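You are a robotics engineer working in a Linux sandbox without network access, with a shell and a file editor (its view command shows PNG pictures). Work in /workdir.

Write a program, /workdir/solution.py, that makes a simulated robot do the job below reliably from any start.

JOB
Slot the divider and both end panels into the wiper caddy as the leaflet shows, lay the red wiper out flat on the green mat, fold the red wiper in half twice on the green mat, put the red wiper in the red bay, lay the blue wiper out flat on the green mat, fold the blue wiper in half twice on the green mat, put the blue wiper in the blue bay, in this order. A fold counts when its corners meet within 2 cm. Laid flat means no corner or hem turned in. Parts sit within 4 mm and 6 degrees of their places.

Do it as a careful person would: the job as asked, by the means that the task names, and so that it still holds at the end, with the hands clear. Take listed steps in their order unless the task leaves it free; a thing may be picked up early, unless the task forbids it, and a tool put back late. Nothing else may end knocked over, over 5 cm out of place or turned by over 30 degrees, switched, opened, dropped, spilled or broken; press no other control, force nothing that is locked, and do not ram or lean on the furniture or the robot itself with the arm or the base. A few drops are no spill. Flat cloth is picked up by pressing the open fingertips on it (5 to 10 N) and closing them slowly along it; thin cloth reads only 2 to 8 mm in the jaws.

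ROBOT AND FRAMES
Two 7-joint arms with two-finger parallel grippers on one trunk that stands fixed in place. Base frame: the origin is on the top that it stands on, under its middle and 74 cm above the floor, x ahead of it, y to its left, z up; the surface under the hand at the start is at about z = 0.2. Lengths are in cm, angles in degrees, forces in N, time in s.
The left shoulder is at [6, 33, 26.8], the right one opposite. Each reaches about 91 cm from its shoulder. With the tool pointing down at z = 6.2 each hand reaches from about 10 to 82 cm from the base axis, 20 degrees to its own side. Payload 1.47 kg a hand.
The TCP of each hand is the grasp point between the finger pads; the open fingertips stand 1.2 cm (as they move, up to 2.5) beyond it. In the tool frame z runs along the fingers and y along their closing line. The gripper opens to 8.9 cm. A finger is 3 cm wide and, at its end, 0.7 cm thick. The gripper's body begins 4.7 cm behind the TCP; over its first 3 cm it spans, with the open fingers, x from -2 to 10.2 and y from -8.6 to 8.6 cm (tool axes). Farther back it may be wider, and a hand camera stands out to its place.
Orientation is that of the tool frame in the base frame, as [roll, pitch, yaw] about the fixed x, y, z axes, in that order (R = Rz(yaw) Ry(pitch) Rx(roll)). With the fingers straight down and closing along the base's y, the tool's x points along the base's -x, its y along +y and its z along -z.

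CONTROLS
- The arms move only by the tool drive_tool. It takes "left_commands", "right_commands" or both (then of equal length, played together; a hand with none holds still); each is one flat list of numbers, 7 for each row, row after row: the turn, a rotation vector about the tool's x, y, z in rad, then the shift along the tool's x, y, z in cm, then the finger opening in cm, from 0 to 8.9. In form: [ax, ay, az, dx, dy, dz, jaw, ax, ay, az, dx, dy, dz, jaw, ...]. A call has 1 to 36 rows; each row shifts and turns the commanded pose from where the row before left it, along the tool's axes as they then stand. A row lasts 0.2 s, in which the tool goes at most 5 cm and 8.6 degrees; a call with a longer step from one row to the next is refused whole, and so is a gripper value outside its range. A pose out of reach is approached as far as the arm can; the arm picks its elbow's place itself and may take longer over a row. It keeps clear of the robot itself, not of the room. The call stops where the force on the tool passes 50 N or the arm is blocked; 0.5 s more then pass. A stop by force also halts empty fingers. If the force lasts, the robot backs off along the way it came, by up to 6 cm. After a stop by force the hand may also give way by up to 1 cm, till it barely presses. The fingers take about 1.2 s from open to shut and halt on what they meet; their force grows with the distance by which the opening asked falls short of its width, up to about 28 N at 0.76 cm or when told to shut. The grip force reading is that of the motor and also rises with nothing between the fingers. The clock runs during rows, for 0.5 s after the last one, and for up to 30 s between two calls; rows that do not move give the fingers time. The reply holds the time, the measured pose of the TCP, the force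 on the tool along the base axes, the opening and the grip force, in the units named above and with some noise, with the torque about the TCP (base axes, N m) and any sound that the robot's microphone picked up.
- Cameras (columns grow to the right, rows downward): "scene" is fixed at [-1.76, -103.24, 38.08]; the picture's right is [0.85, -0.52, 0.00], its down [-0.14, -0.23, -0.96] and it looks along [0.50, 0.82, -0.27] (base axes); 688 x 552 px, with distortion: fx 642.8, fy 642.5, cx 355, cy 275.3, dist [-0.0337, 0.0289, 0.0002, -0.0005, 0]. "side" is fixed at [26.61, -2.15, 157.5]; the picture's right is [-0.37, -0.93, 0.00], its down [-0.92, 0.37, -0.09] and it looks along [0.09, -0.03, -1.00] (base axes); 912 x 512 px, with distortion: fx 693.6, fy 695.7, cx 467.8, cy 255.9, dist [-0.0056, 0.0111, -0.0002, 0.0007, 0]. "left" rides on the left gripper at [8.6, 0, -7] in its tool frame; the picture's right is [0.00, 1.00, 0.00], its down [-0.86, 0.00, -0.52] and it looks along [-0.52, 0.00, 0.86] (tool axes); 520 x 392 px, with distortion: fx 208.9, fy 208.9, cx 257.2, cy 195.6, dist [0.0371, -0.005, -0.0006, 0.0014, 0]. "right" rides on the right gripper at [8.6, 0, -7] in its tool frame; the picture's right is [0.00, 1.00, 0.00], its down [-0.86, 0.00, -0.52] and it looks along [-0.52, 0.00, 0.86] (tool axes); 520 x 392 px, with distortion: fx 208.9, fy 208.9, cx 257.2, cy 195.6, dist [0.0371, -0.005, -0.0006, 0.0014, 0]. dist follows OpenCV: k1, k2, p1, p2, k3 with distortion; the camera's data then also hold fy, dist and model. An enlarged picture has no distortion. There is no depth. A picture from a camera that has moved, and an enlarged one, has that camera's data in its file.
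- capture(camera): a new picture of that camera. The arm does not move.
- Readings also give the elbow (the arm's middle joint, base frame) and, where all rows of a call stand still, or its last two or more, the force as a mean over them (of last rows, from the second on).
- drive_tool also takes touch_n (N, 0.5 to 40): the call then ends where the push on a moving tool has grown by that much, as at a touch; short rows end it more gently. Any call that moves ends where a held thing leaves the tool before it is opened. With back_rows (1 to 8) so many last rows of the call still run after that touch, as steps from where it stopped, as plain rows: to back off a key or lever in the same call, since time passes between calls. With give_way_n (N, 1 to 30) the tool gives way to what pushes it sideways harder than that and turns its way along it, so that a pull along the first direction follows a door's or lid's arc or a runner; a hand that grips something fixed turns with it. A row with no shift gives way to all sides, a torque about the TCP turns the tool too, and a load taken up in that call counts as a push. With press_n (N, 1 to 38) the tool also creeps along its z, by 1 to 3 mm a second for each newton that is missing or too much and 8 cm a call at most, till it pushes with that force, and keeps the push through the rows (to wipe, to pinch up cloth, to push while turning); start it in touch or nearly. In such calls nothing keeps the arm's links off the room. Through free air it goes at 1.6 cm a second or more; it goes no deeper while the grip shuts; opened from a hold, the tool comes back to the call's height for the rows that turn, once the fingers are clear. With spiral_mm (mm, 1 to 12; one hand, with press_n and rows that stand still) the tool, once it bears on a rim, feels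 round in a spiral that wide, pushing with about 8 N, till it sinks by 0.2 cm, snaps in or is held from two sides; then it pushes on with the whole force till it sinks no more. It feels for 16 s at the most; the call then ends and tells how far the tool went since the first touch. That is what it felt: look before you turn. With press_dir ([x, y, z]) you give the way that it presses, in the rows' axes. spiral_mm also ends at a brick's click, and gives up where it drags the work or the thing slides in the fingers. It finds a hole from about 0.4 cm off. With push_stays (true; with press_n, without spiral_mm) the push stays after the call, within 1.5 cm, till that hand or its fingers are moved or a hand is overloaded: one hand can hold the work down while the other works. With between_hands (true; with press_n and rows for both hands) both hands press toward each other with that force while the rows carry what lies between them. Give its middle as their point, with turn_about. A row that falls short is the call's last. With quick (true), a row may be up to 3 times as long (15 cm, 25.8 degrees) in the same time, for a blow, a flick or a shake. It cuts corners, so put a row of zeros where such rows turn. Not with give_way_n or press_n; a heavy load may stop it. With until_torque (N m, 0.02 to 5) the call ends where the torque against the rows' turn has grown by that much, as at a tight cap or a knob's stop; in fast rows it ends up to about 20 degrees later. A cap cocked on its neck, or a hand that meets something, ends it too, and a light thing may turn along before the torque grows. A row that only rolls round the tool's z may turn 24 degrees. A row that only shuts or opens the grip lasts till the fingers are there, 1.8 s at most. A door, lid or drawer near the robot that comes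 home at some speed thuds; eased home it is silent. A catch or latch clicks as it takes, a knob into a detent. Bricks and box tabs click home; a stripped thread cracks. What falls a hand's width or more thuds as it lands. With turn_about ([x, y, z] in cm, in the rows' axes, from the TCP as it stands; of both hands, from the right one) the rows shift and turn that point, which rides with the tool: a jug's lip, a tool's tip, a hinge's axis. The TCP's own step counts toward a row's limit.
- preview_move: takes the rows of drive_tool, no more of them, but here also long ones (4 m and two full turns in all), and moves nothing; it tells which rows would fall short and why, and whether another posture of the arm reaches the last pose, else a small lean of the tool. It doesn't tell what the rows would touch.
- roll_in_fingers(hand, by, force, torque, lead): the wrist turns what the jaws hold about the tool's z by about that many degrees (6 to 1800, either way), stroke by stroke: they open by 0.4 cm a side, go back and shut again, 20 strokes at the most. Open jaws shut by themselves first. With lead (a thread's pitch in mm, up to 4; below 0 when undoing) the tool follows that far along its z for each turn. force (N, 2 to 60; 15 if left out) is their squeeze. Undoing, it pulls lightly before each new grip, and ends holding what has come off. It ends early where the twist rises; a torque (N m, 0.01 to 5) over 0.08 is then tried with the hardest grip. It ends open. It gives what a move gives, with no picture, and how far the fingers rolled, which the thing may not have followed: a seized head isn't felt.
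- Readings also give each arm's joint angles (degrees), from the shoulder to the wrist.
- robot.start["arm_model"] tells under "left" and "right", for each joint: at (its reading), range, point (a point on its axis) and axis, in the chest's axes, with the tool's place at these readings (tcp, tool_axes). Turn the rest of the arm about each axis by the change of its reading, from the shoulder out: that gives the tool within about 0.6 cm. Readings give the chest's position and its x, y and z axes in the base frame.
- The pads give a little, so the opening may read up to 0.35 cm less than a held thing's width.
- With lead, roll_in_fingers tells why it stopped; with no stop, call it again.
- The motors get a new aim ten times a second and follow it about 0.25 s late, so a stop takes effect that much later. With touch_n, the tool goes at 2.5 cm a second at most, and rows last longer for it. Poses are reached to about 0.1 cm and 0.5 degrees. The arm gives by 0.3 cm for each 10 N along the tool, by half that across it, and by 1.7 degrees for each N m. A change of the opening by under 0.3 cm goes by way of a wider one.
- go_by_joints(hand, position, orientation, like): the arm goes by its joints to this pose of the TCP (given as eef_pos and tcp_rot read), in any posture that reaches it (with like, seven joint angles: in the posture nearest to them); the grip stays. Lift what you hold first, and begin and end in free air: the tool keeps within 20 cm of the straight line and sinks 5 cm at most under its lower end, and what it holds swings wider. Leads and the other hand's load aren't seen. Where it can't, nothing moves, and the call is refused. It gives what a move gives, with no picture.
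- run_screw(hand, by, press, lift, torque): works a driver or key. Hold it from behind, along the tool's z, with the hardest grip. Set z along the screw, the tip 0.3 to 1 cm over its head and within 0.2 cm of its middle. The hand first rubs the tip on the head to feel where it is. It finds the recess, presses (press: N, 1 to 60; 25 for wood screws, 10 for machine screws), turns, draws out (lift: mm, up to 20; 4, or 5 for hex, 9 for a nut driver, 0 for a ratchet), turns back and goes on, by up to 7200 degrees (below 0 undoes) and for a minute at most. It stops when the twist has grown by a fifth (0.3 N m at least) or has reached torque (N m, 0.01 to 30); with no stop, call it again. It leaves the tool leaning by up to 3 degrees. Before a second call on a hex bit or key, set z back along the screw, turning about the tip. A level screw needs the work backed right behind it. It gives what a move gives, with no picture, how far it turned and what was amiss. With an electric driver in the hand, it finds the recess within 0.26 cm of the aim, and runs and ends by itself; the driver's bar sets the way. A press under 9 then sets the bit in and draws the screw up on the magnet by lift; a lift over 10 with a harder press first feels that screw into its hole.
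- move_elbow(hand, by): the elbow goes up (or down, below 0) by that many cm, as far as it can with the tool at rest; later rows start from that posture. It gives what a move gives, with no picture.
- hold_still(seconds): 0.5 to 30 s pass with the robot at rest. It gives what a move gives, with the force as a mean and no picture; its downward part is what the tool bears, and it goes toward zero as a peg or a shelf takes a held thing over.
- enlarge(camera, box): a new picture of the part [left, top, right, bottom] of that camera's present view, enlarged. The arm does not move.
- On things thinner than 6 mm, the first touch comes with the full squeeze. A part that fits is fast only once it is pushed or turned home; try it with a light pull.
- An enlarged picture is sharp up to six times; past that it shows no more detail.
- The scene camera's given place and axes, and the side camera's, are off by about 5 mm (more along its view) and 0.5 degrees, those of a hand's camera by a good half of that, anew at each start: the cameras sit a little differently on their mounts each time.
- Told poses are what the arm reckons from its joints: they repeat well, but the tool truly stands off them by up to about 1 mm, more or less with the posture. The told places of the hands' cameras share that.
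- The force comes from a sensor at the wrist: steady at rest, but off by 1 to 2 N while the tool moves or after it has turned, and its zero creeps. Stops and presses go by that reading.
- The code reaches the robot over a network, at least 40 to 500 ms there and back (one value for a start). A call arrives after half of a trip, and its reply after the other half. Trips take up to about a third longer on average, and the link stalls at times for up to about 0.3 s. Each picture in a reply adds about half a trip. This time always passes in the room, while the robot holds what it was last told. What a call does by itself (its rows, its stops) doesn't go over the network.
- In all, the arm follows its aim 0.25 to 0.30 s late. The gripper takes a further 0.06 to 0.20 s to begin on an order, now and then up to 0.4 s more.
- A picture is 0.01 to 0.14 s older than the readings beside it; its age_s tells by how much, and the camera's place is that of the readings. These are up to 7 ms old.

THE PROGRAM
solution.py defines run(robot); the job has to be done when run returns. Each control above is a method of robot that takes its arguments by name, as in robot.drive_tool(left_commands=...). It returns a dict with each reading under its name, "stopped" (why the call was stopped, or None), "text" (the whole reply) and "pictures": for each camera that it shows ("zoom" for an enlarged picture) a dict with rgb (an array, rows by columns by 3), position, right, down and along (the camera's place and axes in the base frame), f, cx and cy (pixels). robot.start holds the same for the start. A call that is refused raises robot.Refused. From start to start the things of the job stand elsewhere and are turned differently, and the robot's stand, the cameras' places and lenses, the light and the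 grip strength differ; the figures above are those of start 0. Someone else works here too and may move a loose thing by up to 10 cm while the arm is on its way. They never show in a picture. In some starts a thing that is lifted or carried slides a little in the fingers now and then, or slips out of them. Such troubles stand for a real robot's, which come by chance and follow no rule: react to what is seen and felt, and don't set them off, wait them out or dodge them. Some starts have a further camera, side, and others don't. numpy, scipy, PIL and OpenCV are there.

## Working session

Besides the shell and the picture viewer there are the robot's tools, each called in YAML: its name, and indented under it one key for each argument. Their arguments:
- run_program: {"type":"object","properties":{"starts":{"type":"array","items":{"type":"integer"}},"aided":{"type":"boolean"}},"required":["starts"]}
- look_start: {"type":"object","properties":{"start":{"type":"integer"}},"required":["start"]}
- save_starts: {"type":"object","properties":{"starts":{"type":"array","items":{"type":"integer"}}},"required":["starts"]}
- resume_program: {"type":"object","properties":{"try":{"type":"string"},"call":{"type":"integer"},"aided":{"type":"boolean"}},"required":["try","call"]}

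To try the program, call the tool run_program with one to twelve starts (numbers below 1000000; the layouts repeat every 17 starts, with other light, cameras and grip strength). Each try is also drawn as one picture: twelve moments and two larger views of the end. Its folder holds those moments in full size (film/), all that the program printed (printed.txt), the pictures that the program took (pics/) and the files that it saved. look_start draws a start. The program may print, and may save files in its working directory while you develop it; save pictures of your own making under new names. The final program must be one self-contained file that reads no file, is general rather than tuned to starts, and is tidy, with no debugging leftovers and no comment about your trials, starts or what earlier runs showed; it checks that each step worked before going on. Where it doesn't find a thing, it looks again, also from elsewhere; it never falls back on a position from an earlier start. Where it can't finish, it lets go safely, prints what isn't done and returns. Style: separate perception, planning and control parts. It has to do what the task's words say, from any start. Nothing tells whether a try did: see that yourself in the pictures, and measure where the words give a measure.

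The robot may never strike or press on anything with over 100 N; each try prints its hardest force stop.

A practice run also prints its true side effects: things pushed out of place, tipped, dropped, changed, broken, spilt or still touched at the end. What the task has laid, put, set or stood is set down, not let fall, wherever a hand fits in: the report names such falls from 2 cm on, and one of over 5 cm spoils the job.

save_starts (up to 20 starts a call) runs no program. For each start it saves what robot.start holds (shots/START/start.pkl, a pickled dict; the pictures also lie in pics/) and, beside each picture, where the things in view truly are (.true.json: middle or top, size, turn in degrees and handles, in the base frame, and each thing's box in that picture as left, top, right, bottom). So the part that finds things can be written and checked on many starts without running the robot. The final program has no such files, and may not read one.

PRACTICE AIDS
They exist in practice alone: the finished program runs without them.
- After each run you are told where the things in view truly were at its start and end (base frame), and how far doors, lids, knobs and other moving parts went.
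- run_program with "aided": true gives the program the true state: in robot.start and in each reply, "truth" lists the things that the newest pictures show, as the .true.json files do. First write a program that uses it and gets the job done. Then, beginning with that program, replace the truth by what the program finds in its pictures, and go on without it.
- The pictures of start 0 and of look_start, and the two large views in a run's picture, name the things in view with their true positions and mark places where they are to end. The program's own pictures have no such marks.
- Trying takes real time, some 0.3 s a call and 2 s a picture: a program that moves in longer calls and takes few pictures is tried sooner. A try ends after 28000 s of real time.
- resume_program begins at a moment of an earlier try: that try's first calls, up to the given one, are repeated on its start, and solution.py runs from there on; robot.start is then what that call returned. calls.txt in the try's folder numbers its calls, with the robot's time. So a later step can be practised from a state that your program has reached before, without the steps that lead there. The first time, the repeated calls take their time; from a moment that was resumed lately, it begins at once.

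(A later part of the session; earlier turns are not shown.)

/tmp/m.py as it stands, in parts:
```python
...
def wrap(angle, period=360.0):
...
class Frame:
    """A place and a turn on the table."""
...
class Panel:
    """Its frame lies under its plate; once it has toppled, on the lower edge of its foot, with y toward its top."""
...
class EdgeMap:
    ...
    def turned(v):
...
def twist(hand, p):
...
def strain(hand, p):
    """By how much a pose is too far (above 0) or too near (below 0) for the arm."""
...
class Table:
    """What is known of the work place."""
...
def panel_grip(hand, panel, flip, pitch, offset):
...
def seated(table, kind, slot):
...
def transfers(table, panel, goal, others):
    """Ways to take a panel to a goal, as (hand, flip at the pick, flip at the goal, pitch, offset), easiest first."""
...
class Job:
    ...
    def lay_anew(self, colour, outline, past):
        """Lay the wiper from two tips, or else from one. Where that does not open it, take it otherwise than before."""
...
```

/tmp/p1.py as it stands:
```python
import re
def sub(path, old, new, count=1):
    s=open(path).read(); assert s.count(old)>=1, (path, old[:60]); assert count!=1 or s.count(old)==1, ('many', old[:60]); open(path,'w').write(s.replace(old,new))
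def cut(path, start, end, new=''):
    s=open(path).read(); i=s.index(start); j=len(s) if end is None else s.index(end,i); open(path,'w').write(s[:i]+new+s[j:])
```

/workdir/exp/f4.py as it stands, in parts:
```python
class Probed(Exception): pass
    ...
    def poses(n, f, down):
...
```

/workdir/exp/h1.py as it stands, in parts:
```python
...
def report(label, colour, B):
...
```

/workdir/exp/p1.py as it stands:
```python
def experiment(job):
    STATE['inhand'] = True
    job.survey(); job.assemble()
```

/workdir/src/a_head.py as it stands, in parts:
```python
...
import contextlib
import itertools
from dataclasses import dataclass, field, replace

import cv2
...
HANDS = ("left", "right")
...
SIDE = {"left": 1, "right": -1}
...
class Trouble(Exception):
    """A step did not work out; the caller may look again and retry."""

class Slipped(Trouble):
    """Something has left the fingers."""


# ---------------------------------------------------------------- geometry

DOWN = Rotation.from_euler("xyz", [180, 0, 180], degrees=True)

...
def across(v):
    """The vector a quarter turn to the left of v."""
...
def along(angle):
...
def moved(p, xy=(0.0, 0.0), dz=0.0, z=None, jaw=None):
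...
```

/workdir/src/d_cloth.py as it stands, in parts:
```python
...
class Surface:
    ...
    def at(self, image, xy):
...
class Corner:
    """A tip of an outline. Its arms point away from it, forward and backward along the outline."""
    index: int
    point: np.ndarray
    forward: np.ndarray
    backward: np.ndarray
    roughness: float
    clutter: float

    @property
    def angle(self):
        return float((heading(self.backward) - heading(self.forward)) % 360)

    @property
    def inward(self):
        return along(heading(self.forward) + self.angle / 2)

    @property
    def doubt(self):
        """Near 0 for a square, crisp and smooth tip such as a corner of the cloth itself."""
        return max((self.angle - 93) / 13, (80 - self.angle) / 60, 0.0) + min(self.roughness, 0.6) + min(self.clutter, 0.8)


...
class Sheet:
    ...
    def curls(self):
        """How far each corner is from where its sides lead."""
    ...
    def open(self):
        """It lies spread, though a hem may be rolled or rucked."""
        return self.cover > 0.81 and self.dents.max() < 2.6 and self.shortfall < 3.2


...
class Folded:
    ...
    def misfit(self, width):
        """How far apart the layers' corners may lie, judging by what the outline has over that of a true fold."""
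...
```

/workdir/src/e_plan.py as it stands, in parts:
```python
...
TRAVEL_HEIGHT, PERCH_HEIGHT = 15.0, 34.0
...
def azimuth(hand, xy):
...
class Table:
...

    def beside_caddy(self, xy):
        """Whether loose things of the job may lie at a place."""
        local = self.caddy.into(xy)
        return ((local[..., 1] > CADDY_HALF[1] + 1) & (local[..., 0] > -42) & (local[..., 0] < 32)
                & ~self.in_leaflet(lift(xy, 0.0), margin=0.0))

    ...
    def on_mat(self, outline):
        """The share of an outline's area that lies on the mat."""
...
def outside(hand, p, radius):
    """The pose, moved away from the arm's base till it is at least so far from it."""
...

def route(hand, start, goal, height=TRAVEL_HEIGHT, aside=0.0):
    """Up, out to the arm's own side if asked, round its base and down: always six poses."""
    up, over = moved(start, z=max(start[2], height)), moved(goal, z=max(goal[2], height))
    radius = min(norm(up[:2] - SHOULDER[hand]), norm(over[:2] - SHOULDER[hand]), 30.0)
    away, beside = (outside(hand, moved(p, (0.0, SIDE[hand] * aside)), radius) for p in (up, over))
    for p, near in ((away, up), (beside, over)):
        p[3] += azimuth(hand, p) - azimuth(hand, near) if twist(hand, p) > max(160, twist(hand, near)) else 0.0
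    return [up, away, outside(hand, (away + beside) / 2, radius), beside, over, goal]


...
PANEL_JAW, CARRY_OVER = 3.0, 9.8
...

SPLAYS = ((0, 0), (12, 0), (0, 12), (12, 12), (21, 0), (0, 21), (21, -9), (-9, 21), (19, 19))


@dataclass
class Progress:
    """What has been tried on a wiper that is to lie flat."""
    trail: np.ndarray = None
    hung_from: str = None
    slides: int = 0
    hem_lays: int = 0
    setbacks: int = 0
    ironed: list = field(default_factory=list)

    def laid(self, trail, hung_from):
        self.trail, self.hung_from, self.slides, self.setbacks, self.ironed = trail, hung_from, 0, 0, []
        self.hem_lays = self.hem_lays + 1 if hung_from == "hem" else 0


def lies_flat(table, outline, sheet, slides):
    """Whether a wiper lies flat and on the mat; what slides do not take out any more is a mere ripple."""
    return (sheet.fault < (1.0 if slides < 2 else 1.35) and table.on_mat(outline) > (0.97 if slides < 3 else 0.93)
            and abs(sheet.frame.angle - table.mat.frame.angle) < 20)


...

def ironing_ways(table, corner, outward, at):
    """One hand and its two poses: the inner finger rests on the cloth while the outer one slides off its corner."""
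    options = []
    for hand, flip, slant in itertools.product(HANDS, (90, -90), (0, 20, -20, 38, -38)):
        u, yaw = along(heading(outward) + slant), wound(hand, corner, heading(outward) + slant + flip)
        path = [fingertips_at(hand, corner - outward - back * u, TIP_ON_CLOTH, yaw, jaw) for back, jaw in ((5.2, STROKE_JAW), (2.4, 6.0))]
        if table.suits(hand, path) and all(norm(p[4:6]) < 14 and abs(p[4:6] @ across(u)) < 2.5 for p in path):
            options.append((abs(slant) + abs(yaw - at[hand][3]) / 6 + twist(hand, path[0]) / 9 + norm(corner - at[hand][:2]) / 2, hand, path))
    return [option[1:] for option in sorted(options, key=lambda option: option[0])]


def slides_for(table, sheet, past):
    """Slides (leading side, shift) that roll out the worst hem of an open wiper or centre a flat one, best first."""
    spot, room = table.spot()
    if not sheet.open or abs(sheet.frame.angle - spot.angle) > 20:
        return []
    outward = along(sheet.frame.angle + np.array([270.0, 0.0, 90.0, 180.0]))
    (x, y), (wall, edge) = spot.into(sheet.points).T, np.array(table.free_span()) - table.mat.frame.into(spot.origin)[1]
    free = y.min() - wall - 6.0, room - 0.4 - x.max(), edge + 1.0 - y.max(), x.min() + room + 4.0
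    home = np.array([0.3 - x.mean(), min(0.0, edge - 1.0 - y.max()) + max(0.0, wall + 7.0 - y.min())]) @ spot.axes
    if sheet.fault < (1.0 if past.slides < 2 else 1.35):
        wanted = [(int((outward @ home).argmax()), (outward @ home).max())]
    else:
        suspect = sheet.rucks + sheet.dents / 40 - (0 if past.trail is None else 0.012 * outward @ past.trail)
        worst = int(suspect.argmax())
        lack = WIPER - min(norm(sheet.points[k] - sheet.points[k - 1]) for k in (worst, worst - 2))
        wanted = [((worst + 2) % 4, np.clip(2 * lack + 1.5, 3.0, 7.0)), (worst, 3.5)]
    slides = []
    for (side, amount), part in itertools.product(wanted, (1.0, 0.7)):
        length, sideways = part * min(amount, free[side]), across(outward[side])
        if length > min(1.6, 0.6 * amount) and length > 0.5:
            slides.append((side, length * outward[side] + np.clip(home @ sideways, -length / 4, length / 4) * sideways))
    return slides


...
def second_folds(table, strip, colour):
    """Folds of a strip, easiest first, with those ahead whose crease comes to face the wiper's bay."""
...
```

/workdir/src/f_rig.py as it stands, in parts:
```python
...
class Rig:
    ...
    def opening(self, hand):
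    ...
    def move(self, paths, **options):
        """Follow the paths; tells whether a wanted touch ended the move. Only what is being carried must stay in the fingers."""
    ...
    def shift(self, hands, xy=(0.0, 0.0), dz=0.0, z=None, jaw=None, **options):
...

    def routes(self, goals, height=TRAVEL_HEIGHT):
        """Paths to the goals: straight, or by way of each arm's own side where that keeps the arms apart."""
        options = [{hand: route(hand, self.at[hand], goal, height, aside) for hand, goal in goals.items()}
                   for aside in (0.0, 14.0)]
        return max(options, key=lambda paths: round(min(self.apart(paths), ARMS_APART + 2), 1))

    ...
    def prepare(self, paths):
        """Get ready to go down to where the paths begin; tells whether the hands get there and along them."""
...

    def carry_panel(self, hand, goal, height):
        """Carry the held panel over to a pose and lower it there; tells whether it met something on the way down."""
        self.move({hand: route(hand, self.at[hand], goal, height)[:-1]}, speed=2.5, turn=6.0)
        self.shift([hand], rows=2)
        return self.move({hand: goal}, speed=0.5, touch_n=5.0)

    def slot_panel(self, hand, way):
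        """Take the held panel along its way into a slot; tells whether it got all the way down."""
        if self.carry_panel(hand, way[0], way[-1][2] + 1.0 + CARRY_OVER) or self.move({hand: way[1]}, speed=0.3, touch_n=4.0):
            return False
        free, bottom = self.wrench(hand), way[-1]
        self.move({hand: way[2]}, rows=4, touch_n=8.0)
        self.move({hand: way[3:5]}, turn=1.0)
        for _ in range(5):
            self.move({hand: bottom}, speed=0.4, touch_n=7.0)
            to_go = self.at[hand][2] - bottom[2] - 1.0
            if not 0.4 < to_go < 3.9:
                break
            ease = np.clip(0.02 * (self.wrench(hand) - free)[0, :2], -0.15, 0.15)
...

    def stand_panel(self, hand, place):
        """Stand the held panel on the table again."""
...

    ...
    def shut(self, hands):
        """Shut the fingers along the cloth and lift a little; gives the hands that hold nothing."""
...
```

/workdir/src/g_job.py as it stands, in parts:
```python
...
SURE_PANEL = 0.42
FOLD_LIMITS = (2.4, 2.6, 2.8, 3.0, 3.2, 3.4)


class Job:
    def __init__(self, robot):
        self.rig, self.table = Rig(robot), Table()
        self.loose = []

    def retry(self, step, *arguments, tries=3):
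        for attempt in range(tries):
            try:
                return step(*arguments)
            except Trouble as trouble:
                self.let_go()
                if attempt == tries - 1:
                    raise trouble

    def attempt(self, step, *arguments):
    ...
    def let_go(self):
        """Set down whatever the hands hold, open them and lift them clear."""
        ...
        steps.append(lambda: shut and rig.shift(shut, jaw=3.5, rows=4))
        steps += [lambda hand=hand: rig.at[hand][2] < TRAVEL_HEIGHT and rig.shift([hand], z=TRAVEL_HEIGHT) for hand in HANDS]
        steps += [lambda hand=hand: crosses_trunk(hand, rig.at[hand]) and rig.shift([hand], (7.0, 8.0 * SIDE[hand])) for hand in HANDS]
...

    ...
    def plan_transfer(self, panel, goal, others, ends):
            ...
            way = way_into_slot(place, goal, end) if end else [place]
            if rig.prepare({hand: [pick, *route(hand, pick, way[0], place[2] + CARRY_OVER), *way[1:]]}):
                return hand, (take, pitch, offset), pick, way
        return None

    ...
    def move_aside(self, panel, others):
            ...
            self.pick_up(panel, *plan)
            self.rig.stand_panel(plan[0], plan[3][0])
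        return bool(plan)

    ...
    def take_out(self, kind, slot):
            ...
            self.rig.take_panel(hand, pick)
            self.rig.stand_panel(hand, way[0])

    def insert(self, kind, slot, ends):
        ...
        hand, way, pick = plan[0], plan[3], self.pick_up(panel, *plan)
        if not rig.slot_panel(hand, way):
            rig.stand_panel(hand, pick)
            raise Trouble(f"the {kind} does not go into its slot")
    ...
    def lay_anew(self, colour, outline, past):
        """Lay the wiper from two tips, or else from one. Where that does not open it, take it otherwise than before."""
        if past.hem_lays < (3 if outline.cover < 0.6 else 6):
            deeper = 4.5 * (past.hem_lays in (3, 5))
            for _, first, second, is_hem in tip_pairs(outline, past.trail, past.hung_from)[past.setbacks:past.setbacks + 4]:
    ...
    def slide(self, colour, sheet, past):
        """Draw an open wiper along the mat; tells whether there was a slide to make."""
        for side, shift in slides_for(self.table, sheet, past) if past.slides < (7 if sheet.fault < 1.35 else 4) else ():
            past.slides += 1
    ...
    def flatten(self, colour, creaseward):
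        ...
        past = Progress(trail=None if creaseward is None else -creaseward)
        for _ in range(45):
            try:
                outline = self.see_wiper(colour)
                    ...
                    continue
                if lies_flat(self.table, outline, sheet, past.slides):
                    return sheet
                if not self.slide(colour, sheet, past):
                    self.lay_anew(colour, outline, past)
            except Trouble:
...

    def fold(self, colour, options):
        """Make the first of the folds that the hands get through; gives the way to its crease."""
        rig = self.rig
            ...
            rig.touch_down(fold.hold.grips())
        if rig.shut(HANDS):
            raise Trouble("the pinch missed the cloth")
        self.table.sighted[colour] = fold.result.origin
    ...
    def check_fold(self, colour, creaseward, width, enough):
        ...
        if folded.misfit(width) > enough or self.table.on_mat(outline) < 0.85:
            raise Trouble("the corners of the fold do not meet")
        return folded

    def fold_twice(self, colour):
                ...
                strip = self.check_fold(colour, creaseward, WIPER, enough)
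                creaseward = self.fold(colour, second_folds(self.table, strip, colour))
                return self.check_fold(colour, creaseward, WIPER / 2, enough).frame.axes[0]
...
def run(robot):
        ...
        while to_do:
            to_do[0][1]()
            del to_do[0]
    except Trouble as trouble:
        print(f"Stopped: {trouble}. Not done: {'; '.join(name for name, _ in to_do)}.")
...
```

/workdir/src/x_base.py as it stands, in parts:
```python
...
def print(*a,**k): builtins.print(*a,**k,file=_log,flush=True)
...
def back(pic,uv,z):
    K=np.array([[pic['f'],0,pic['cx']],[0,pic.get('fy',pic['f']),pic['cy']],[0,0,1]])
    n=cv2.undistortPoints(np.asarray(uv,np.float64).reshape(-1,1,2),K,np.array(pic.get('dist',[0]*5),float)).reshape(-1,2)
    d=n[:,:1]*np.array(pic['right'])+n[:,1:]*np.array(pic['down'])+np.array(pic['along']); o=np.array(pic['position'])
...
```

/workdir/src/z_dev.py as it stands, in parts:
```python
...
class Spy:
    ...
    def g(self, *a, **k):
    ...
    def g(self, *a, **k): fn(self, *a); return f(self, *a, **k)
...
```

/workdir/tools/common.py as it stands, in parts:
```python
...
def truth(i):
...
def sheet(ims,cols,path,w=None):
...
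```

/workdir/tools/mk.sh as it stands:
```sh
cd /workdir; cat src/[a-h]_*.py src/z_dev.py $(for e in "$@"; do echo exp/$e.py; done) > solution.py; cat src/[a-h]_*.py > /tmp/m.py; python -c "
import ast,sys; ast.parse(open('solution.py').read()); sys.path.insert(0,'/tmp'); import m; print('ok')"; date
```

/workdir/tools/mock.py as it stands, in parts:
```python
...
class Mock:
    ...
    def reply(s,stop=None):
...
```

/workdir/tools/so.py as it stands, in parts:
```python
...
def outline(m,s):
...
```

View /workdir/v/a.png

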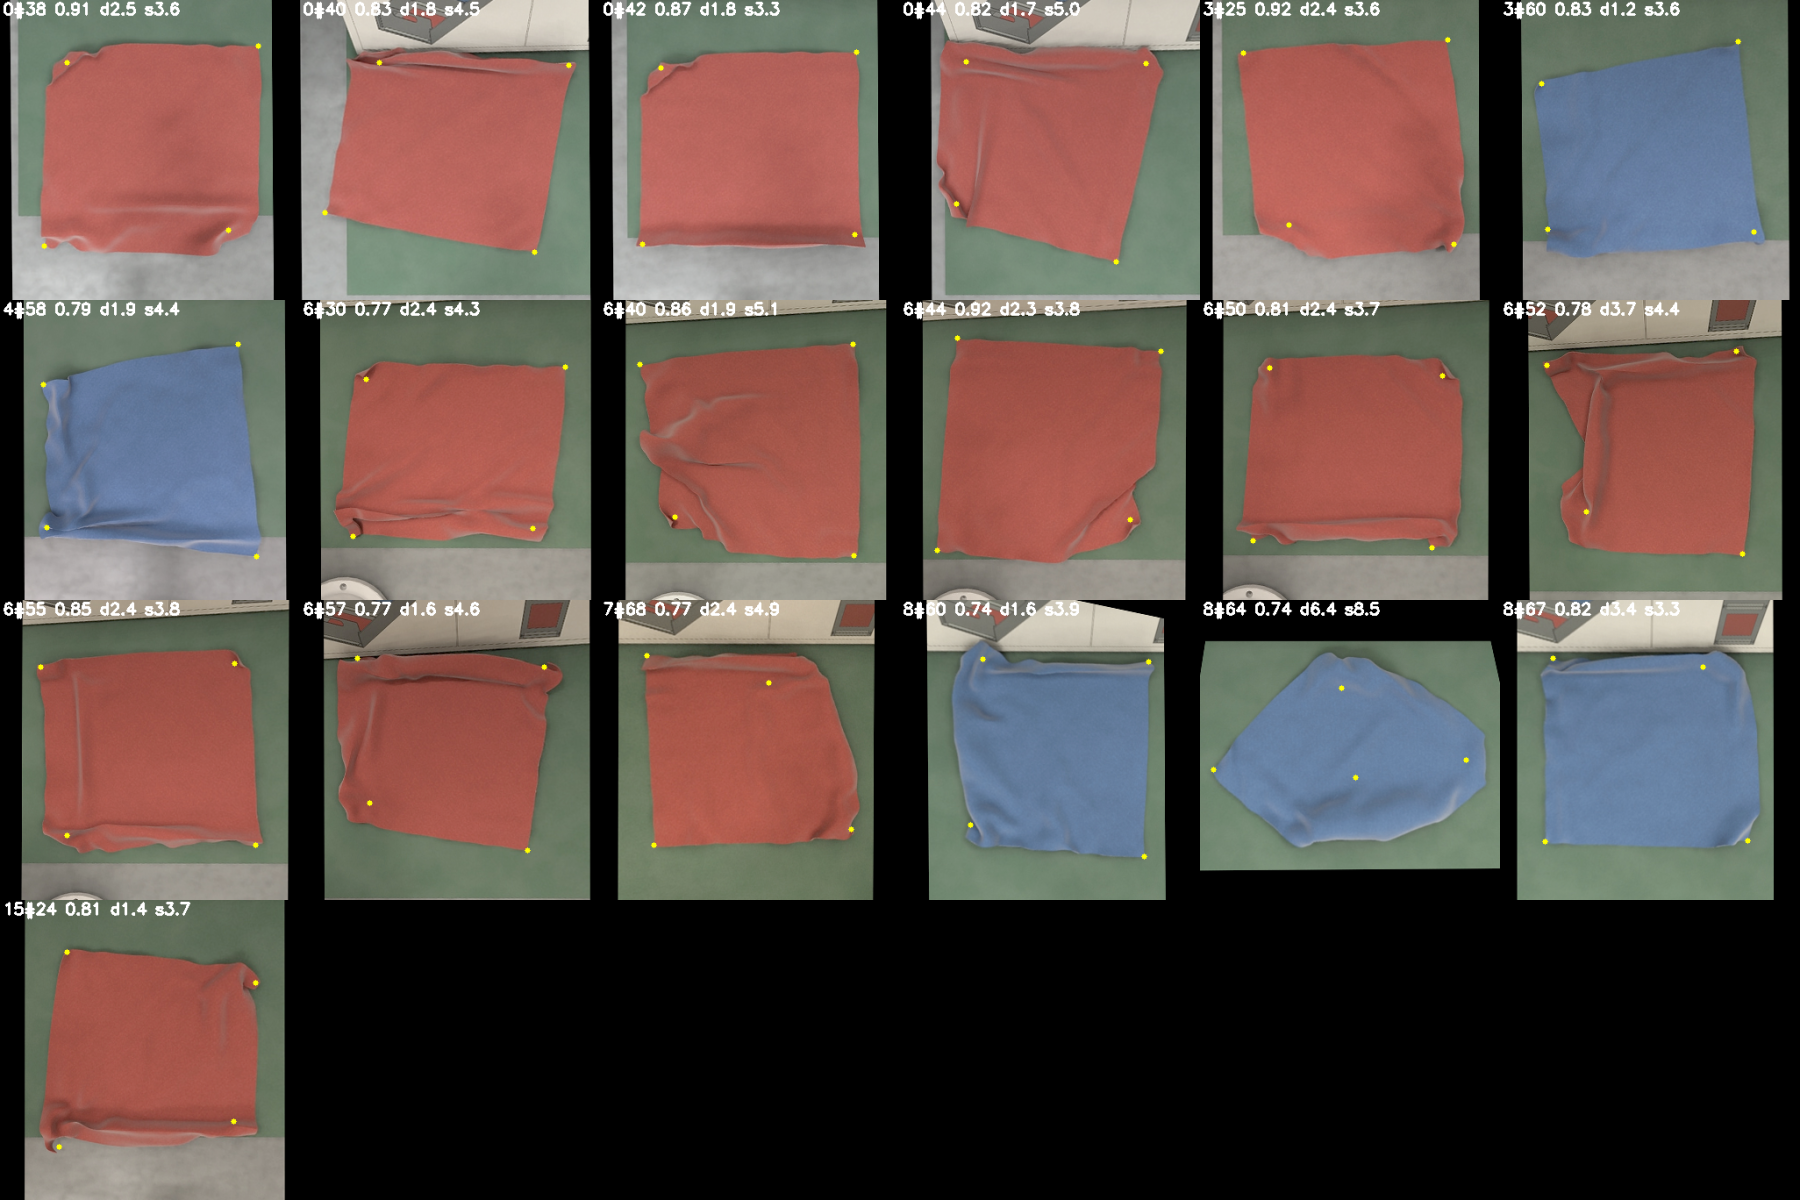

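```bash
cd /workdir; grep -h "folded1" runs/046_start*/log.txt | sed -E 's/misfit.*true/true/' | cut -c1-150; cat > /tmp/e2.py <<'E'
exec(open('/tmp/p1.py').read())
A,D,E,F,G='src/a_head.py','src/d_cloth.py','src/e_plan.py','src/f_rig.py','src/g_job.py'
sub(A,'import itertools\n','import itertools\nimport time\n')
sub(A,'''class Slipped(Trouble):
    """Something has left the fingers."""
''','''class Slipped(Trouble):
    """Something has left the fingers."""


class OutOfTime(Exception):
    """There is no time for further tries."""
''')
sub(D,'return self.cover > 0.81 and self.dents.max() < 2.6 and self.shortfall < 3.2','return self.cover > 0.79 and self.dents.max() < 3.0 and self.shortfall < 4.5')
# route round the leaflet
sub(E,'''def route(hand, start, goal, height=TRAVEL_HEIGHT, aside=0.0):
    """Up, out to the arm's own side if asked, round its base and down: always six poses."""''','''def route(hand, start, goal, height=TRAVEL_HEIGHT, aside=0.0, farthest=np.inf):
    """Up, out to the arm's own side or back to a farthest x if asked, round its base and down: always six poses."""''')
sub(E,'''    away, beside = (outside(hand, moved(p, (0.0, SIDE[hand] * aside)), radius) for p in (up, over))''','''    away, beside = (outside(hand, moved(p, (min(0.0, farthest - p[0]), SIDE[hand] * aside)), radius) for p in (up, over))''')
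sub(E,'''    def beside_caddy(self, xy):''','''    def carry_limit(self):
        """The farthest x at which a carried panel passes the leaflet, however it is turned."""
        return self.caddy.origin[0] + 4.0

    def beside_caddy(self, xy):''')
sub(F,'''    def carry_panel(self, hand, goal, height):''','''    def carry_panel(self, hand, goal, height, farthest):''')
sub(F,'route(hand, self.at[hand], goal, height)[:-1]','route(hand, self.at[hand], goal, height, farthest=farthest)[:-1]')
sub(F,'def slot_panel(self, hand, way):','def slot_panel(self, hand, way, farthest):')
sub(F,'''        if self.carry_panel(hand, way[0], way[-1][2] + 1.0 + CARRY_OVER) or self.move({hand: way[1]}, speed=0.3, touch_n=4.0):''','''        if (self.carry_panel(hand, way[0], way[-1][2] + 1.0 + CARRY_OVER, farthest)
                or self.move({hand: way[1]}, speed=0.3, touch_n=4.0)):''')
sub(F,'def stand_panel(self, hand, place):','def stand_panel(self, hand, place, farthest):')
sub(F,'place[2] + CARRY_OVER)\n','place[2] + CARRY_OVER, farthest)\n')
sub(G,'self.rig.stand_panel(plan[0], plan[3][0])','self.rig.stand_panel(plan[0], plan[3][0], self.table.carry_limit())')
sub(G,'self.rig.stand_panel(hand, way[0])','self.rig.stand_panel(hand, way[0], self.table.carry_limit())')
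sub(G,'rig.slot_panel(hand, way):','rig.slot_panel(hand, way, self.table.carry_limit()):')
sub(G,'rig.stand_panel(hand, pick)','rig.stand_panel(hand, pick, self.table.carry_limit())')
sub(G,'''            if rig.prepare({hand: [pick, *route(hand, pick, way[0], place[2] + CARRY_OVER), *way[1:]]}):''','''            carry = route(hand, pick, way[0], place[2] + CARRY_OVER, farthest=self.table.carry_limit())
            if rig.prepare({hand: [pick, *carry, *way[1:]]}):''')
# a caught arm
sub(F,'''    def routes(self, goals, height=TRAVEL_HEIGHT):''','''    def rise(self, hand):
        """Lift a hand clear. An arm that would meet the robot raises its elbow, and tries by way of one side after another."""
        outward = 9.0 * along(azimuth(hand, self.at[hand]))
        for aside in (0 * outward, 0 * outward, outward, SIDE[hand] * across(outward), -SIDE[hand] * across(outward)):
            if self.at[hand][2] > TRAVEL_HEIGHT - 0.5:
                return
            try:
                self.move({hand: [moved(self.at[hand], aside, dz=1.0), moved(self.at[hand], aside, z=TRAVEL_HEIGHT)]}, speed=2.5)
            except Trouble:
                with contextlib.suppress(self.robot.Refused):
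                    self.reply = self.robot.move_elbow(hand=hand, by=15.0)

    def routes(self, goals, height=TRAVEL_HEIGHT):''')
sub(G,'''        steps += [lambda hand=hand: rig.at[hand][2] < TRAVEL_HEIGHT and rig.shift([hand], z=TRAVEL_HEIGHT) for hand in HANDS]''','''        steps += [lambda hand=hand: rig.rise(hand) for hand in HANDS]''')
# persistence, limits
sub(G,'''FOLD_LIMITS = (2.4, 2.6, 2.8, 3.0, 3.2, 3.4)
''','''FOLD_LIMITS = (1.8, 1.8, 1.8, 1.8, 2.0, 2.0, 2.4, 3.0)
TWO_HEMS = 0.32
TIME_LIMIT = 24000.0
''')
sub(G,'''        self.loose = []

    def retry(''','''        self.loose, self.deadline = [], time.monotonic() + TIME_LIMIT

    def retry(''')
sub(G,'if past.hem_lays < (3 if outline.cover < 0.6 else 6):','if past.hem_lays < np.interp(outline.cover, (0.55, 0.6, 0.7, 0.75), (3, 6, 6, 9)):')
sub(G,'past.hem_lays in (3, 5))','past.hem_lays in (3, 5, 7))')
sub(G,'''        for _ in range(45):
            try:''','''        for _ in range(120):
            if time.monotonic() > self.deadline:
                raise OutOfTime("the time is up")
            try:''')
sub(G,'''    def fold(self, colour, options):
        """Make the first of the folds that the hands get through; gives the way to its crease."""''','''    def fold(self, colour, options, least=0.0):
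        """Make the first of the folds that the hands get through, if the first hand's pinch is thick enough;
        gives the way to the crease."""''')
sub(G,'''        if rig.shut(HANDS):
            raise Trouble("the pinch missed the cloth")''','''        if rig.shut(HANDS) or rig.opening(next(iter(fold.hold.pinches))) < least:
            raise Trouble("the pinch missed a layer of the cloth")''')
sub(G,'second_folds(self.table, strip, colour))','second_folds(self.table, strip, colour), TWO_HEMS * (enough < 2.0))')
sub(G,'    except Trouble as trouble:\n        print(','    except (Trouble, OutOfTime) as trouble:\n        print(')
E
python /tmp/e2.py; sh tools/mk.sh
```

```text
 703.2   folded1 #41 true [[-6.5, 13.6, 0.5], [-6.6, 13.7, 0.3], [-6.1, -14.0, 0.3], [-6.6, -13.9, 0.5]] GAPS [0.2, 0.6, 27.5, 27.6, 27.6, 27.7]
 688.0   folded1 #45 true [[-6.5, 13.9, 0.7], [-6.5, -13.0, 0.4], [-6.3, -13.7, 0.3], [-6.5, 13.8, 0.3]] GAPS [0.4, 0.7, 26.8, 26.9, 27.6, 27.7]
 748.3   folded1 #46 true [[-6.2, 13.8, 0.3], [-5.9, 13.2, 1.5], [-6.2, -14.0, 1.2], [-6.1, -13.5, 0.7]] GAPS [0.7, 1.4, 26.7, 27.2, 27.3, 27.8]
1216.2   folded1 #75 true [[-6.1, 13.5, 0.3], [-5.0, 12.2, 0.9], [-6.3, -13.9, 0.9], [-6.4, -13.4, 1.5]] GAPS [0.8, 1.7, 25.7, 26.2, 27.0, 27.4]
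 469.8   folded1 #30 true [[-6.2, -14.0, 0.3], [-6.2, -13.2, 0.3], [-6.1, 14.2, 0.5], [-6.4, 13.6, 0.9]] GAPS [0.8, 0.8, 26.7, 27.3, 27.5, 28.1]
 578.0   folded1 #40 true [[-6.5, 13.8, 0.4], [-7.1, -13.4, 0.4], [-6.9, -13.9, 0.3], [-5.5, 12.6, 0.9]] GAPS [0.5, 1.6, 26.1, 26.6, 27.2, 27.7]
1109.2   folded1 #77 true [[-6.2, 14.0, 0.7], [-6.2, -13.5, 0.8], [-6.5, -13.9, 1.0], [-6.0, 13.3, 1.7]] GAPS [0.5, 1.2, 26.8, 27.2, 27.5, 27.9]
 468.8   folded1 #30 true [[-6.4, 14.1, 0.5], [-6.3, -13.5, 0.3], [-6.4, -14.0, 0.5], [-6.6, 13.7, 0.6]] GAPS [0.5, 0.5, 27.2, 27.6, 27.7, 28.1]
1077.2   folded1 #68 true [[-6.3, 13.9, 0.6], [-5.8, 13.1, 0.8], [-6.1, -13.4, 1.0], [-6.1, -13.8, 0.3]] GAPS [0.8, 1.0, 26.5, 26.9, 27.3, 27.7]
 949.6   folded1 #57 true [[-6.3, 13.9, 0.6], [-6.6, -13.1, 0.4], [-6.3, -13.6, 0.3], [-6.2, 14.0, 0.5]] GAPS [0.2, 0.5, 27.1, 27.2, 27.5, 27.6]
1417.9   folded1 #76 true [[-6.8, -13.7, 0.3], [-6.4, 14.0, 0.3], [-6.9, 13.8, 0.7], [-6.7, -13.8, 0.4]] GAPS [0.1, 0.7, 27.4, 27.5, 27.7, 27.8]
 543.0   folded1 #37 true [[-4.6, -14.5, 0.9], [-5.8, -13.2, 0.8], [-6.1, 14.0, 0.3], [-6.3, 13.2, 1.1]] GAPS [1.1, 1.7, 26.4, 27.2, 27.7, 28.5]
ok
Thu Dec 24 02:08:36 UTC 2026
```

```bash
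cd /workdir; for s in 1 2 3 4 7 8 14 15; do echo "== $s"; awk '/see_wiper/{a=$0; getline b} /IRON/{print "     " a; print "   IRON",$3,$4,$5,$6} /> fold/{if(a!=""&&a~/cover (0\.9|1\.)/){print a; print b}; a=""} /folded[12]/{sub(/.*GAPS/,"        GAPS"); print}' runs/046_start$s/log.txt | sed -E 's/see_wiper //; s/ruck \[[^]]*\]//; s/ open .*sides/ sides/; s/mat [0-9.]+//' | cut -c1-170; done
```

```text
== 1
      565.6   #35 r cover 0.973 fault 1.1 dent [0.4, 1.1, 0.3, 0.7]  curl [0.6, 1.0, 0.8, 0.6] 
   IRON [0, 1, 2, 3]
      642.7   #37 r cover 0.988 fault 0.8 dent [0.2, 0.8, 0.3, 0.4]  curl [0.1, 1.0, 0.4, 0.5] 
   IRON [1]   
 659.2   #39 r cover 0.989 fault 0.8 dent [0.3, 0.8, 0.3, 0.5]  curl [0.3, 0.8, 0.4, 0.6] 
         TRUE [[49.0, 12.4, 0.3], [21.6, 12.7, 0.3], [22.2, 40.3, 0.5], [49.6, 39.4, 0.4]] sides [27.4, 27.6, 27.4, 27.0] max 38.7
        GAPS [0.2, 0.6, 27.5, 27.6, 27.6, 27.7]
        GAPS [0.5, 1.1, 1.8, 2.1, 2.6, 2.7]
== 2
 415.2   #28 r cover 0.965 fault 1.0 dent [0.2, 0.3, 0.5, 0.4]  curl [0.2, 0.1, 0.4, 0.3] 
         TRUE [[48.3, 0.2, 0.3], [47.2, 27.5, 0.3], [20.9, 27.3, 0.8], [20.6, 1.1, 0.3]] sides [27.3, 26.3, 26.2, 27.7] max 38.5
        GAPS [0.8, 0.8, 26.7, 27.3, 27.5, 28.1]
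        GAPS [0.6, 0.6, 0.7, 0.9, 1.1, 1.3]
== 3
      446.9   #30 r cover 0.999 fault 1.1 dent [0.5, 0.3, 0.3, 1.1]  curl [0.3, 0.2, 0.4, 1.1] 
   IRON [3]   
      462.3   #32 r cover 1.002 fault 1.3 dent [0.4, 0.4, 1.3, 0.5]  curl [0.4, 0.1, 0.4, 1.3] 
   IRON [3]   
 521.8   #38 r cover 1.007 fault 0.6 dent [0.3, 0.2, 0.5, 0.6]  curl [0.4, 0.1, 0.2, 0.5] 
         TRUE [[23.1, -14.3, 0.3], [50.6, -14.2, 0.3], [50.6, 13.5, 0.3], [23.2, 12.8, 0.3]] sides [27.5, 27.7, 27.4, 27.1] max 39.1
        GAPS [0.5, 1.6, 26.1, 26.6, 27.2, 27.7]
        GAPS [0.2, 0.7, 0.8, 0.9, 1.0, 1.2]
      951.0   #65 r cover 0.994 fault 1.1 dent [0.4, 0.4, 0.7, 1.1]  curl [1.1, 0.1, 0.9, 0.2] 
   IRON [0, 2]  
      977.9   #67 r cover 0.997 fault 1.2 dent [0.3, 0.3, 0.3, 1.2]  curl [1.3, 0.1, 0.2, 0.3] 
   IRON [0]   
1053.4   #75 r cover 1.009 fault 0.5 dent [0.4, 0.2, 0.2, 0.5]  curl [0.4, 0.1, 0.1, 0.1] 
         TRUE [[48.8, -14.5, 0.6], [21.3, -13.7, 0.3], [21.5, 13.8, 0.4], [49.0, 13.0, 1.2]] sides [27.5, 27.5, 27.5, 27.5] max 39.3
        GAPS [0.5, 1.2, 26.8, 27.2, 27.5, 27.9]
        GAPS [0.4, 0.6, 1.3, 1.3, 1.4, 1.5]
== 4
      383.2   #26 r cover 0.973 fault 1.3 dent [0.2, 0.4, 0.8, 0.7]  curl [0.6, 0.3, 0.2, 1.1] 
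   IRON [0, 3]  
 412.6   #28 r cover 1.004 fault 0.5 dent [0.3, 0.2, 0.1, 0.5]  curl [0.1, 0.3, 0.1, 0.6] 
         TRUE [[43.8, -13.8, 0.3], [16.3, -13.1, 0.5], [16.5, 14.5, 0.4], [44.2, 13.8, 0.3]] sides [27.5, 27.6, 27.7, 27.6] max 39.3
        GAPS [0.5, 0.5, 27.2, 27.6, 27.7, 28.1]
        GAPS [0.3, 0.5, 0.8, 1.0, 1.1, 1.1]
      990.5   #62 r cover 0.991 fault 0.9 dent [0.2, 0.2, 0.8, 0.2]  curl [0.1, 0.3, 0.9, 0.3] 
   IRON [2]   
     1005.2   #64 r cover 0.983 fault 1.5 dent [0.2, 1.4, 1.5, 0.2]  curl [0.1, 0.1, 1.9, 0.2] 
   IRON [2]   
1024.5   #66 r cover 0.986 fault 0.8 dent [0.2, 0.7, 0.8, 0.2]  curl [0.1, 0.1, 0.8, 0.2] 
         TRUE [[44.5, -11.4, 0.3], [45.3, 15.5, 0.3], [18.6, 16.7, 0.9], [17.5, -10.8, 0.3]] sides [26.9, 26.7, 27.5, 27.0] max 38.3
        GAPS [0.8, 1.0, 26.5, 26.9, 27.3, 27.7]
        GAPS [0.3, 1.3, 1.4, 1.9, 2.5, 2.5]
== 7
      629.3   #36 l cover 0.974 fault 1.5 dent [0.4, 1.1, 0.9, 0.3]  curl [0.2, 0.4, 1.5, 0.3] 
   IRON [2]   
      644.9   #38 l cover 0.987 fault 1.9 dent [0.3, 0.4, 1.9, 0.5]  curl [0.2, 0.3, 1.9, 0.5] 
   IRON [2]   
      659.4   #40 l cover 0.992 fault 2.5 dent [0.3, 0.3, 2.5, 0.4]  curl [0.2, 0.1, 2.5, 0.6] 
   IRON [3]   
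      720.0   #46 l cover 0.970 fault 1.4 dent [0.4, 0.5, 1.2, 1.0]  curl [1.0, 0.3, 1.2, 0.7] 
   IRON [0]   
      762.8   #48 l cover 0.970 fault 1.4 dent [0.3, 0.6, 1.1, 1.0]  curl [1.1, 0.4, 1.2, 0.6] 
   IRON [0]   
      875.0   #53 r cover 1.010 fault 0.5 dent [0.5, 0.5, 0.2, 0.2]  curl [0.2, 0.6, 0.3, 0.2] 
   IRON [1]   
 894.0   #55 r cover 1.013 fault 0.4 dent [0.4, 0.3, 0.2, 0.2]  curl [0.2, 0.3, 0.3, 0.1] 
         TRUE [[20.0, -27.4, 0.3], [47.3, -24.8, 0.3], [45.0, 2.3, 0.4], [17.6, 0.1, 0.3]] sides [27.4, 27.2, 27.5, 27.6] max 38.8
        GAPS [0.2, 0.5, 27.1, 27.2, 27.5, 27.6]
     1335.9   #72 r cover 0.991 fault 1.0 dent [0.7, 0.4, 0.2, 1.0]  curl [1.4, 0.4, 0.1, 0.3] 
   IRON [0]   
1370.5   #74 l cover 0.998 fault 0.3 dent [0.2, 0.3, 0.1, 0.1]  curl [0.1, 0.3, 0.0, 0.1] 
         TRUE [[19.0, 3.8, 0.3], [15.1, -23.3, 0.9], [42.0, -26.9, 0.3], [46.3, 0.3, 0.3]] sides [27.4, 27.1, 27.5, 27.5] max 39.1
        GAPS [0.1, 0.7, 27.4, 27.5, 27.7, 27.8]
        GAPS [0.3, 0.6, 0.7, 0.7, 1.0, 1.2]
== 8
      474.6   #33 l cover 0.984 fault 0.8 dent [0.3, 0.8, 0.2, 0.4]  curl [0.2, 0.2, 1.1, 0.3] 
   IRON [2]   
 491.7   #35 l cover 0.989 fault 0.5 dent [0.4, 0.5, 0.2, 0.4]  curl [0.2, 0.2, 0.7, 0.2] 
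         TRUE [[24.1, 15.9, 0.6], [23.4, -11.2, 0.3], [50.8, -12.5, 0.3], [51.8, 14.7, 1.0]] sides [27.1, 27.4, 27.2, 27.7] max 39.0
        GAPS [1.1, 1.7, 26.4, 27.2, 27.7, 28.5]
        GAPS [0.8, 1.2, 1.4, 1.4, 2.6, 2.6]
== 14
 633.1   #43 r cover 0.987 fault 0.8 dent [0.5, 0.3, 0.2, 0.5]  curl [0.5, 0.4, 0.3, 0.4] 
         TRUE [[21.5, -21.0, 0.4], [47.8, -20.0, 0.3], [47.9, 7.5, 0.3], [20.6, 6.5, 0.3]] sides [26.3, 27.5, 27.3, 27.5] max 38.8
        GAPS [0.4, 0.7, 26.8, 26.9, 27.6, 27.7]
== 15
      467.1   #28 r cover 0.970 fault 1.6 dent [0.6, 1.2, 0.4, 1.2]  curl [1.2, 0.6, 1.2, 0.0] 
   IRON [0, 1, 2] 
      516.6   #30 r cover 0.992 fault 1.6 dent [0.5, 0.7, 0.2, 1.6]  curl [1.5, 0.8, 0.6, 0.1] 
   IRON [0]   
      676.3   #42 r cover 0.987 fault 0.9 dent [0.3, 0.5, 0.9, 0.2]  curl [0.4, 0.5, 0.5, 0.7] 
   IRON [3]   
 692.5   #44 r cover 0.993 fault 0.5 dent [0.3, 0.5, 0.3, 0.2]  curl [0.3, 0.4, 0.4, 0.4] 
         TRUE [[52.0, -13.0, 0.7], [51.5, 14.1, 1.0], [24.4, 14.7, 0.9], [24.8, -12.6, 0.3]] sides [27.1, 27.1, 27.3, 27.2] max 39.1
        GAPS [0.7, 1.4, 26.7, 27.2, 27.3, 27.8]
        GAPS [0.7, 0.8, 1.3, 2.0, 2.0, 2.4]
     1141.4   #71 r cover 0.981 fault 0.7 dent [0.5, 0.4, 0.5, 0.4]  curl [0.5, 0.5, 0.7, 0.2] 
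   IRON [2]   
1157.7   #73 r cover 0.986 fault 0.6 dent [0.5, 0.3, 0.2, 0.4]  curl [0.4, 0.5, 0.3, 0.2] 
         TRUE [[50.2, 14.4, 0.3], [48.8, -12.6, 0.3], [21.5, -11.8, 0.3], [22.6, 15.4, 0.9]] sides [27.0, 27.3, 27.2, 27.6] max 38.9
        GAPS [0.8, 1.7, 25.7, 26.2, 27.0, 27.4]
        GAPS [0.9, 1.3, 1.4, 1.4, 1.6, 1.6]
```

```bash
cd /workdir; cat > /tmp/e3.py <<'E'
exec(open('/tmp/p1.py').read())
A,D,E,F,G='src/a_head.py','src/d_cloth.py','src/e_plan.py','src/f_rig.py','src/g_job.py'
sub(D,'''    @property
    def open(self):''','''    @property
    def ripple(self):
        """The fault, counting also what lies flat enough but would spoil a fold: curled corners and low waves."""
        return max(self.fault, min(1.3, max(float(self.curls.max()), 60 * (1.002 - self.cover))))

    @property
    def open(self):''')
sub(E,'''    setbacks: int = 0
''','''    setbacks: int = 0
    near_misses: int = 0
''')
sub(E,'''    def laid(self, trail, hung_from):''','''    @property
    def tolerance(self):
        """The ripple that is put up with: what many slides do not take out stays."""
        return min(0.65 + 0.09 * self.near_misses, NEARLY_FLAT)

    def laid(self, trail, hung_from):''')
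sub(E,'''(21, -9), (-9, 21), (19, 19))
''','''(21, -9), (-9, 21), (19, 19))
NEARLY_FLAT = 1.35
''')
cut(E,'def lies_flat(','def ironing_ways(','''def lies_flat(table, outline, sheet, past):
    """Whether a wiper lies flat and on the mat."""
    return (sheet.ripple < past.tolerance and table.on_mat(outline) > (0.97 if past.slides < 3 else 0.93)
            and abs(sheet.frame.angle - table.mat.frame.angle) < 20)


def curled_corners(sheet, past):
    """The corners of a nearly flat wiper that are to be ironed: once, and once more where slides do not help either."""
    return [k for k, curl in enumerate(sheet.curls)
            if sheet.open and sheet.cover > 0.96 and curl > 0.55 and past.ironed.count(k) < 1 + (past.slides > 3)]


''')
sub(E,'    if sheet.fault < (1.0 if past.slides < 2 else 1.35):\n        wanted','    if sheet.ripple < past.tolerance:\n        wanted')
sub(E,'''        suspect = sheet.rucks + sheet.dents / 40 - (0 if past.trail is None else 0.012 * outward @ past.trail)
''','''        suspect = (sheet.rucks + sheet.dents / (12 if sheet.cover > 0.96 else 40)
                   - (0 if past.trail is None else 0.012 * outward @ past.trail))
''')
sub(G,'if past.slides < (7 if sheet.fault < 1.35 else 4) else ():','if past.slides < (8 if sheet.cover > 0.96 else 4) else ():')
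sub(G,'''                if lies_flat(self.table, outline, sheet, past.slides):
                    return sheet
                if not self.slide(colour, sheet, past):
''','''                if lies_flat(self.table, outline, sheet, past):
                    self.report(f"The {colour} wiper lies flat to about {sheet.fault:.1f} cm.")
                    return sheet
                slid = self.slide(colour, sheet, past)
                past.near_misses += (sheet.fault < NEARLY_FLAT) * (1 if slid else 8)
                if not slid and not lies_flat(self.table, outline, sheet, past):
''')
sub(G,'FOLD_LIMITS = (1.8, 1.8, 1.8, 1.8, 2.0, 2.0, 2.4, 3.0)','FOLD_LIMITS = (1.8, 1.8, 1.8, 2.0, 2.0, 2.4, 3.0)')
sub(G,'''    def retry(self, step, *arguments, tries=3):
        for attempt in range(tries):
            try:
                return step(*arguments)
            except Trouble as trouble:
                self.let_go()
                if attempt == tries - 1:
                    raise trouble
''','''    def report(self, text):
        print(f"{self.rig.reply['t']:5.0f} s  {text}")

    def recover(self, trouble):
        self.report(f"Trouble: {str(trouble).split(';')[0]}.")
        self.let_go()

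    def retry(self, step, *arguments, tries=3):
        for _ in range(tries - 1):
            try:
                return step(*arguments)
            except Trouble as trouble:
                self.recover(trouble)
        return step(*arguments)
''')
s=open(G).read()
s,n=re.subn(r'except Trouble:\n( +)self\.let_go\(\)',r'except Trouble as trouble:\n\1self.recover(trouble)',s); print(n); open(G,'w').write(s)
sub(G,'''            raise Trouble("the corners of the fold do not meet")
''','''            raise Trouble("the corners of the fold do not meet")
        self.report(f"The {colour} wiper is folded; its layers meet to about {folded.misfit(width):.1f} cm.")
''')
sub(G,'''            to_do[0][1]()
            del to_do[0]
''','''            name, step = to_do[0]
            step()
            job.report(f"Done: {name}.")
            del to_do[0]
''')
E
python /tmp/e3.py; sh tools/mk.sh; grep -n "retry(" src/g_job.py; for i in 0 7; do timeout 250 python tools/mock.py $i > /tmp/mock$i.txt 2>&1; grep -E "Trouble|Done|Stopped|Traceback|Error|lies flat|is folded|end;" /tmp/mock$i.txt | cut -c1-160 | head -30; done
```

```text
5
ok
23:    def retry(self, step, *arguments, tries=3):
212:            seen = self.retry(self.see_slot, kind, slot)
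401:        self.retry(self.find_caddy_again, colour)
438:            outline = self.retry(self.bay_content, colour)
442:                self.retry(self.unstow, colour)
451:        yield "find the caddy", lambda: self.retry(self.survey)
454:        yield "measure the cleared mat", lambda: self.retry(self.look_over_mat)
   38 s  Done: find the caddy.
   88 s  Done: slot in the divider at +0 cm.
  122 s  Done: slot in the end panel at +18 cm.
  168 s  Done: slot in the end panel at -18 cm.
  179 s  Done: measure the cleared mat.
  305 s  The red wiper lies flat to about 0.1 cm.
  341 s  The red wiper is folded; its layers meet to about 0.6 cm.
  392 s  The red wiper is folded; its layers meet to about 0.6 cm.
  441 s  Done: flatten, fold and stow the red wiper.
  600 s  The blue wiper lies flat to about 0.1 cm.
  644 s  The blue wiper is folded; its layers meet to about 0.7 cm.
  695 s  The blue wiper is folded; its layers meet to about 0.6 cm.
  741 s  Done: flatten, fold and stow the blue wiper.
 742.4 end; real 10
   38 s  Done: find the caddy.
   87 s  Done: slot in the divider at +0 cm.
  122 s  Done: slot in the end panel at +18 cm.
  150 s  Done: slot in the end panel at -18 cm.
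  160 s  Done: measure the cleared mat.
  289 s  The red wiper lies flat to about 0.1 cm.
  330 s  The red wiper is folded; its layers meet to about 0.6 cm.
  380 s  The red wiper is folded; its layers meet to about 0.6 cm.
  432 s  Done: flatten, fold and stow the red wiper.
  571 s  The blue wiper lies flat to about 0.1 cm.
  609 s  The blue wiper is folded; its layers meet to about 0.7 cm.
  659 s  The blue wiper is folded; its layers meet to about 0.6 cm.
  705 s  Done: flatten, fold and stow the blue wiper.
 706.2 end; real 10
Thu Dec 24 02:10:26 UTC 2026
```

```bash
cd /workdir; cat > /tmp/e4.py <<'E'
exec(open('/tmp/p1.py').read())
G='src/g_job.py'
cut(G,'                slid = self.slide(','            except Trouble as trouble:','''                if self.slide(colour, sheet, past):
                    past.near_misses += sheet.fault < NEARLY_FLAT
                elif sheet.fault < NEARLY_FLAT and past.tolerance < NEARLY_FLAT:
                    past.near_misses += 4
                else:
                    self.lay_anew(colour, outline, past)
''')
E
python /tmp/e4.py; sh tools/mk.sh; cat > /tmp/cr.py <<'E'
import sys; sys.path[:0]=['/workdir/tools','/tmp']
from common import *
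import m
for i in range(17):
    T=truth(i); g=lambda n:[t for t in T if t['name']==n]
    c=g('wiper caddy')[0]; tb=m.Table(caddy=m.Frame(np.array(c['centre'][:2]),float(m.wrap(c['yaw'],180))))
    P=[m.Panel(t['name'][6:],m.Frame(np.array(t['centre'][:2]),t['yaw']),.2) for t in g('caddy divider')+g('caddy end panel')]
    out=[]
    for p in P:
        for kind,slot in m.SLOTS:
            if kind!=p.kind: continue
            goal=m.seated(tb,kind,slot); w=m.transfers(tb,p,goal,[])
            if not w: out.append('none'); continue
            hand,take,put,pitch,off=w[0]; a,b=m.panel_grip(hand,p,take,pitch,off),m.panel_grip(hand,goal,put,pitch,off)
            r=m.route(hand,a,b,b[2]+m.CARRY_OVER,farthest=tb.carry_limit()); r0=m.route(hand,a,b,b[2]+m.CARRY_OVER)
            f=lambda r:(round(max(abs(m.strain(hand,q)) for q in r),1),round(max(m.twist(hand,q) for q in r)))
            out.append(f"{hand[0]}{pitch} x{p.frame.origin[0]:.0f} {f(r0)}>{f(r)}" if f(r0)!=f(r) else 'same')
    print(i,tb.caddy.origin,round(tb.caddy.angle,1),out)
E
python /tmp/cr.py | sed 's/np.float64//g'
```

```text
ok
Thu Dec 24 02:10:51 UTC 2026
0 [ 41.5 -41. ] -90.0 ['same', 'same', 'same', 'same', 'same']
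1 [41.5 -6. ] -90.0 ['same', 'same', 'same', 'same', 'same']
2 [ 41.5 -16. ] -90.0 ['same', 'same', 'same', 'same', 'same']
3 [ 41.5 -36. ] -90.0 ['same', 'same', 'same', 'same', 'same']
4 [ 36.5 -31. ] -90.0 ['same', 'same', 'same', 'same', 'same']
5 [ 41.5 -31. ] -90.0 ['same', 'same', 'same', 'same', 'same']
6 [ 36.5 -11. ] -90.0 ['same', 'same', 'same', 'same', 'same']
7 [ 36.5 -51. ] -90.0 ['same', 'same', 'same', 'same', 'same']
8 [ 41.5 -36. ] -90.0 ['same', 'same', 'same', 'same', 'same']
9 [ 36.5 -51. ] -90.0 ['same', 'same', 'same', 'same', 'same']
10 [ 41.5 -46. ] -90.0 ['same', 'same', 'same', 'same', 'same']
11 [ 41.5 -46. ] -90.0 ['same', 'same', 'same', 'same', 'same']
12 [ 41.5 -26. ] -90.0 ['same', 'same', 'same', 'same', 'same']
13 [ 41.5 -41. ] -90.0 ['same', 'same', 'same', 'same', 'same']
14 [ 41.5 -46. ] -90.0 ['same', 'same', 'same', 'same', 'same']
15 [ 41.5 -31. ] -90.0 ['same', 'same', 'same', 'same', 'same']
16 [ 41.5 -36. ] -90.0 ['same', 'same', 'same', 'same', 'same']
```

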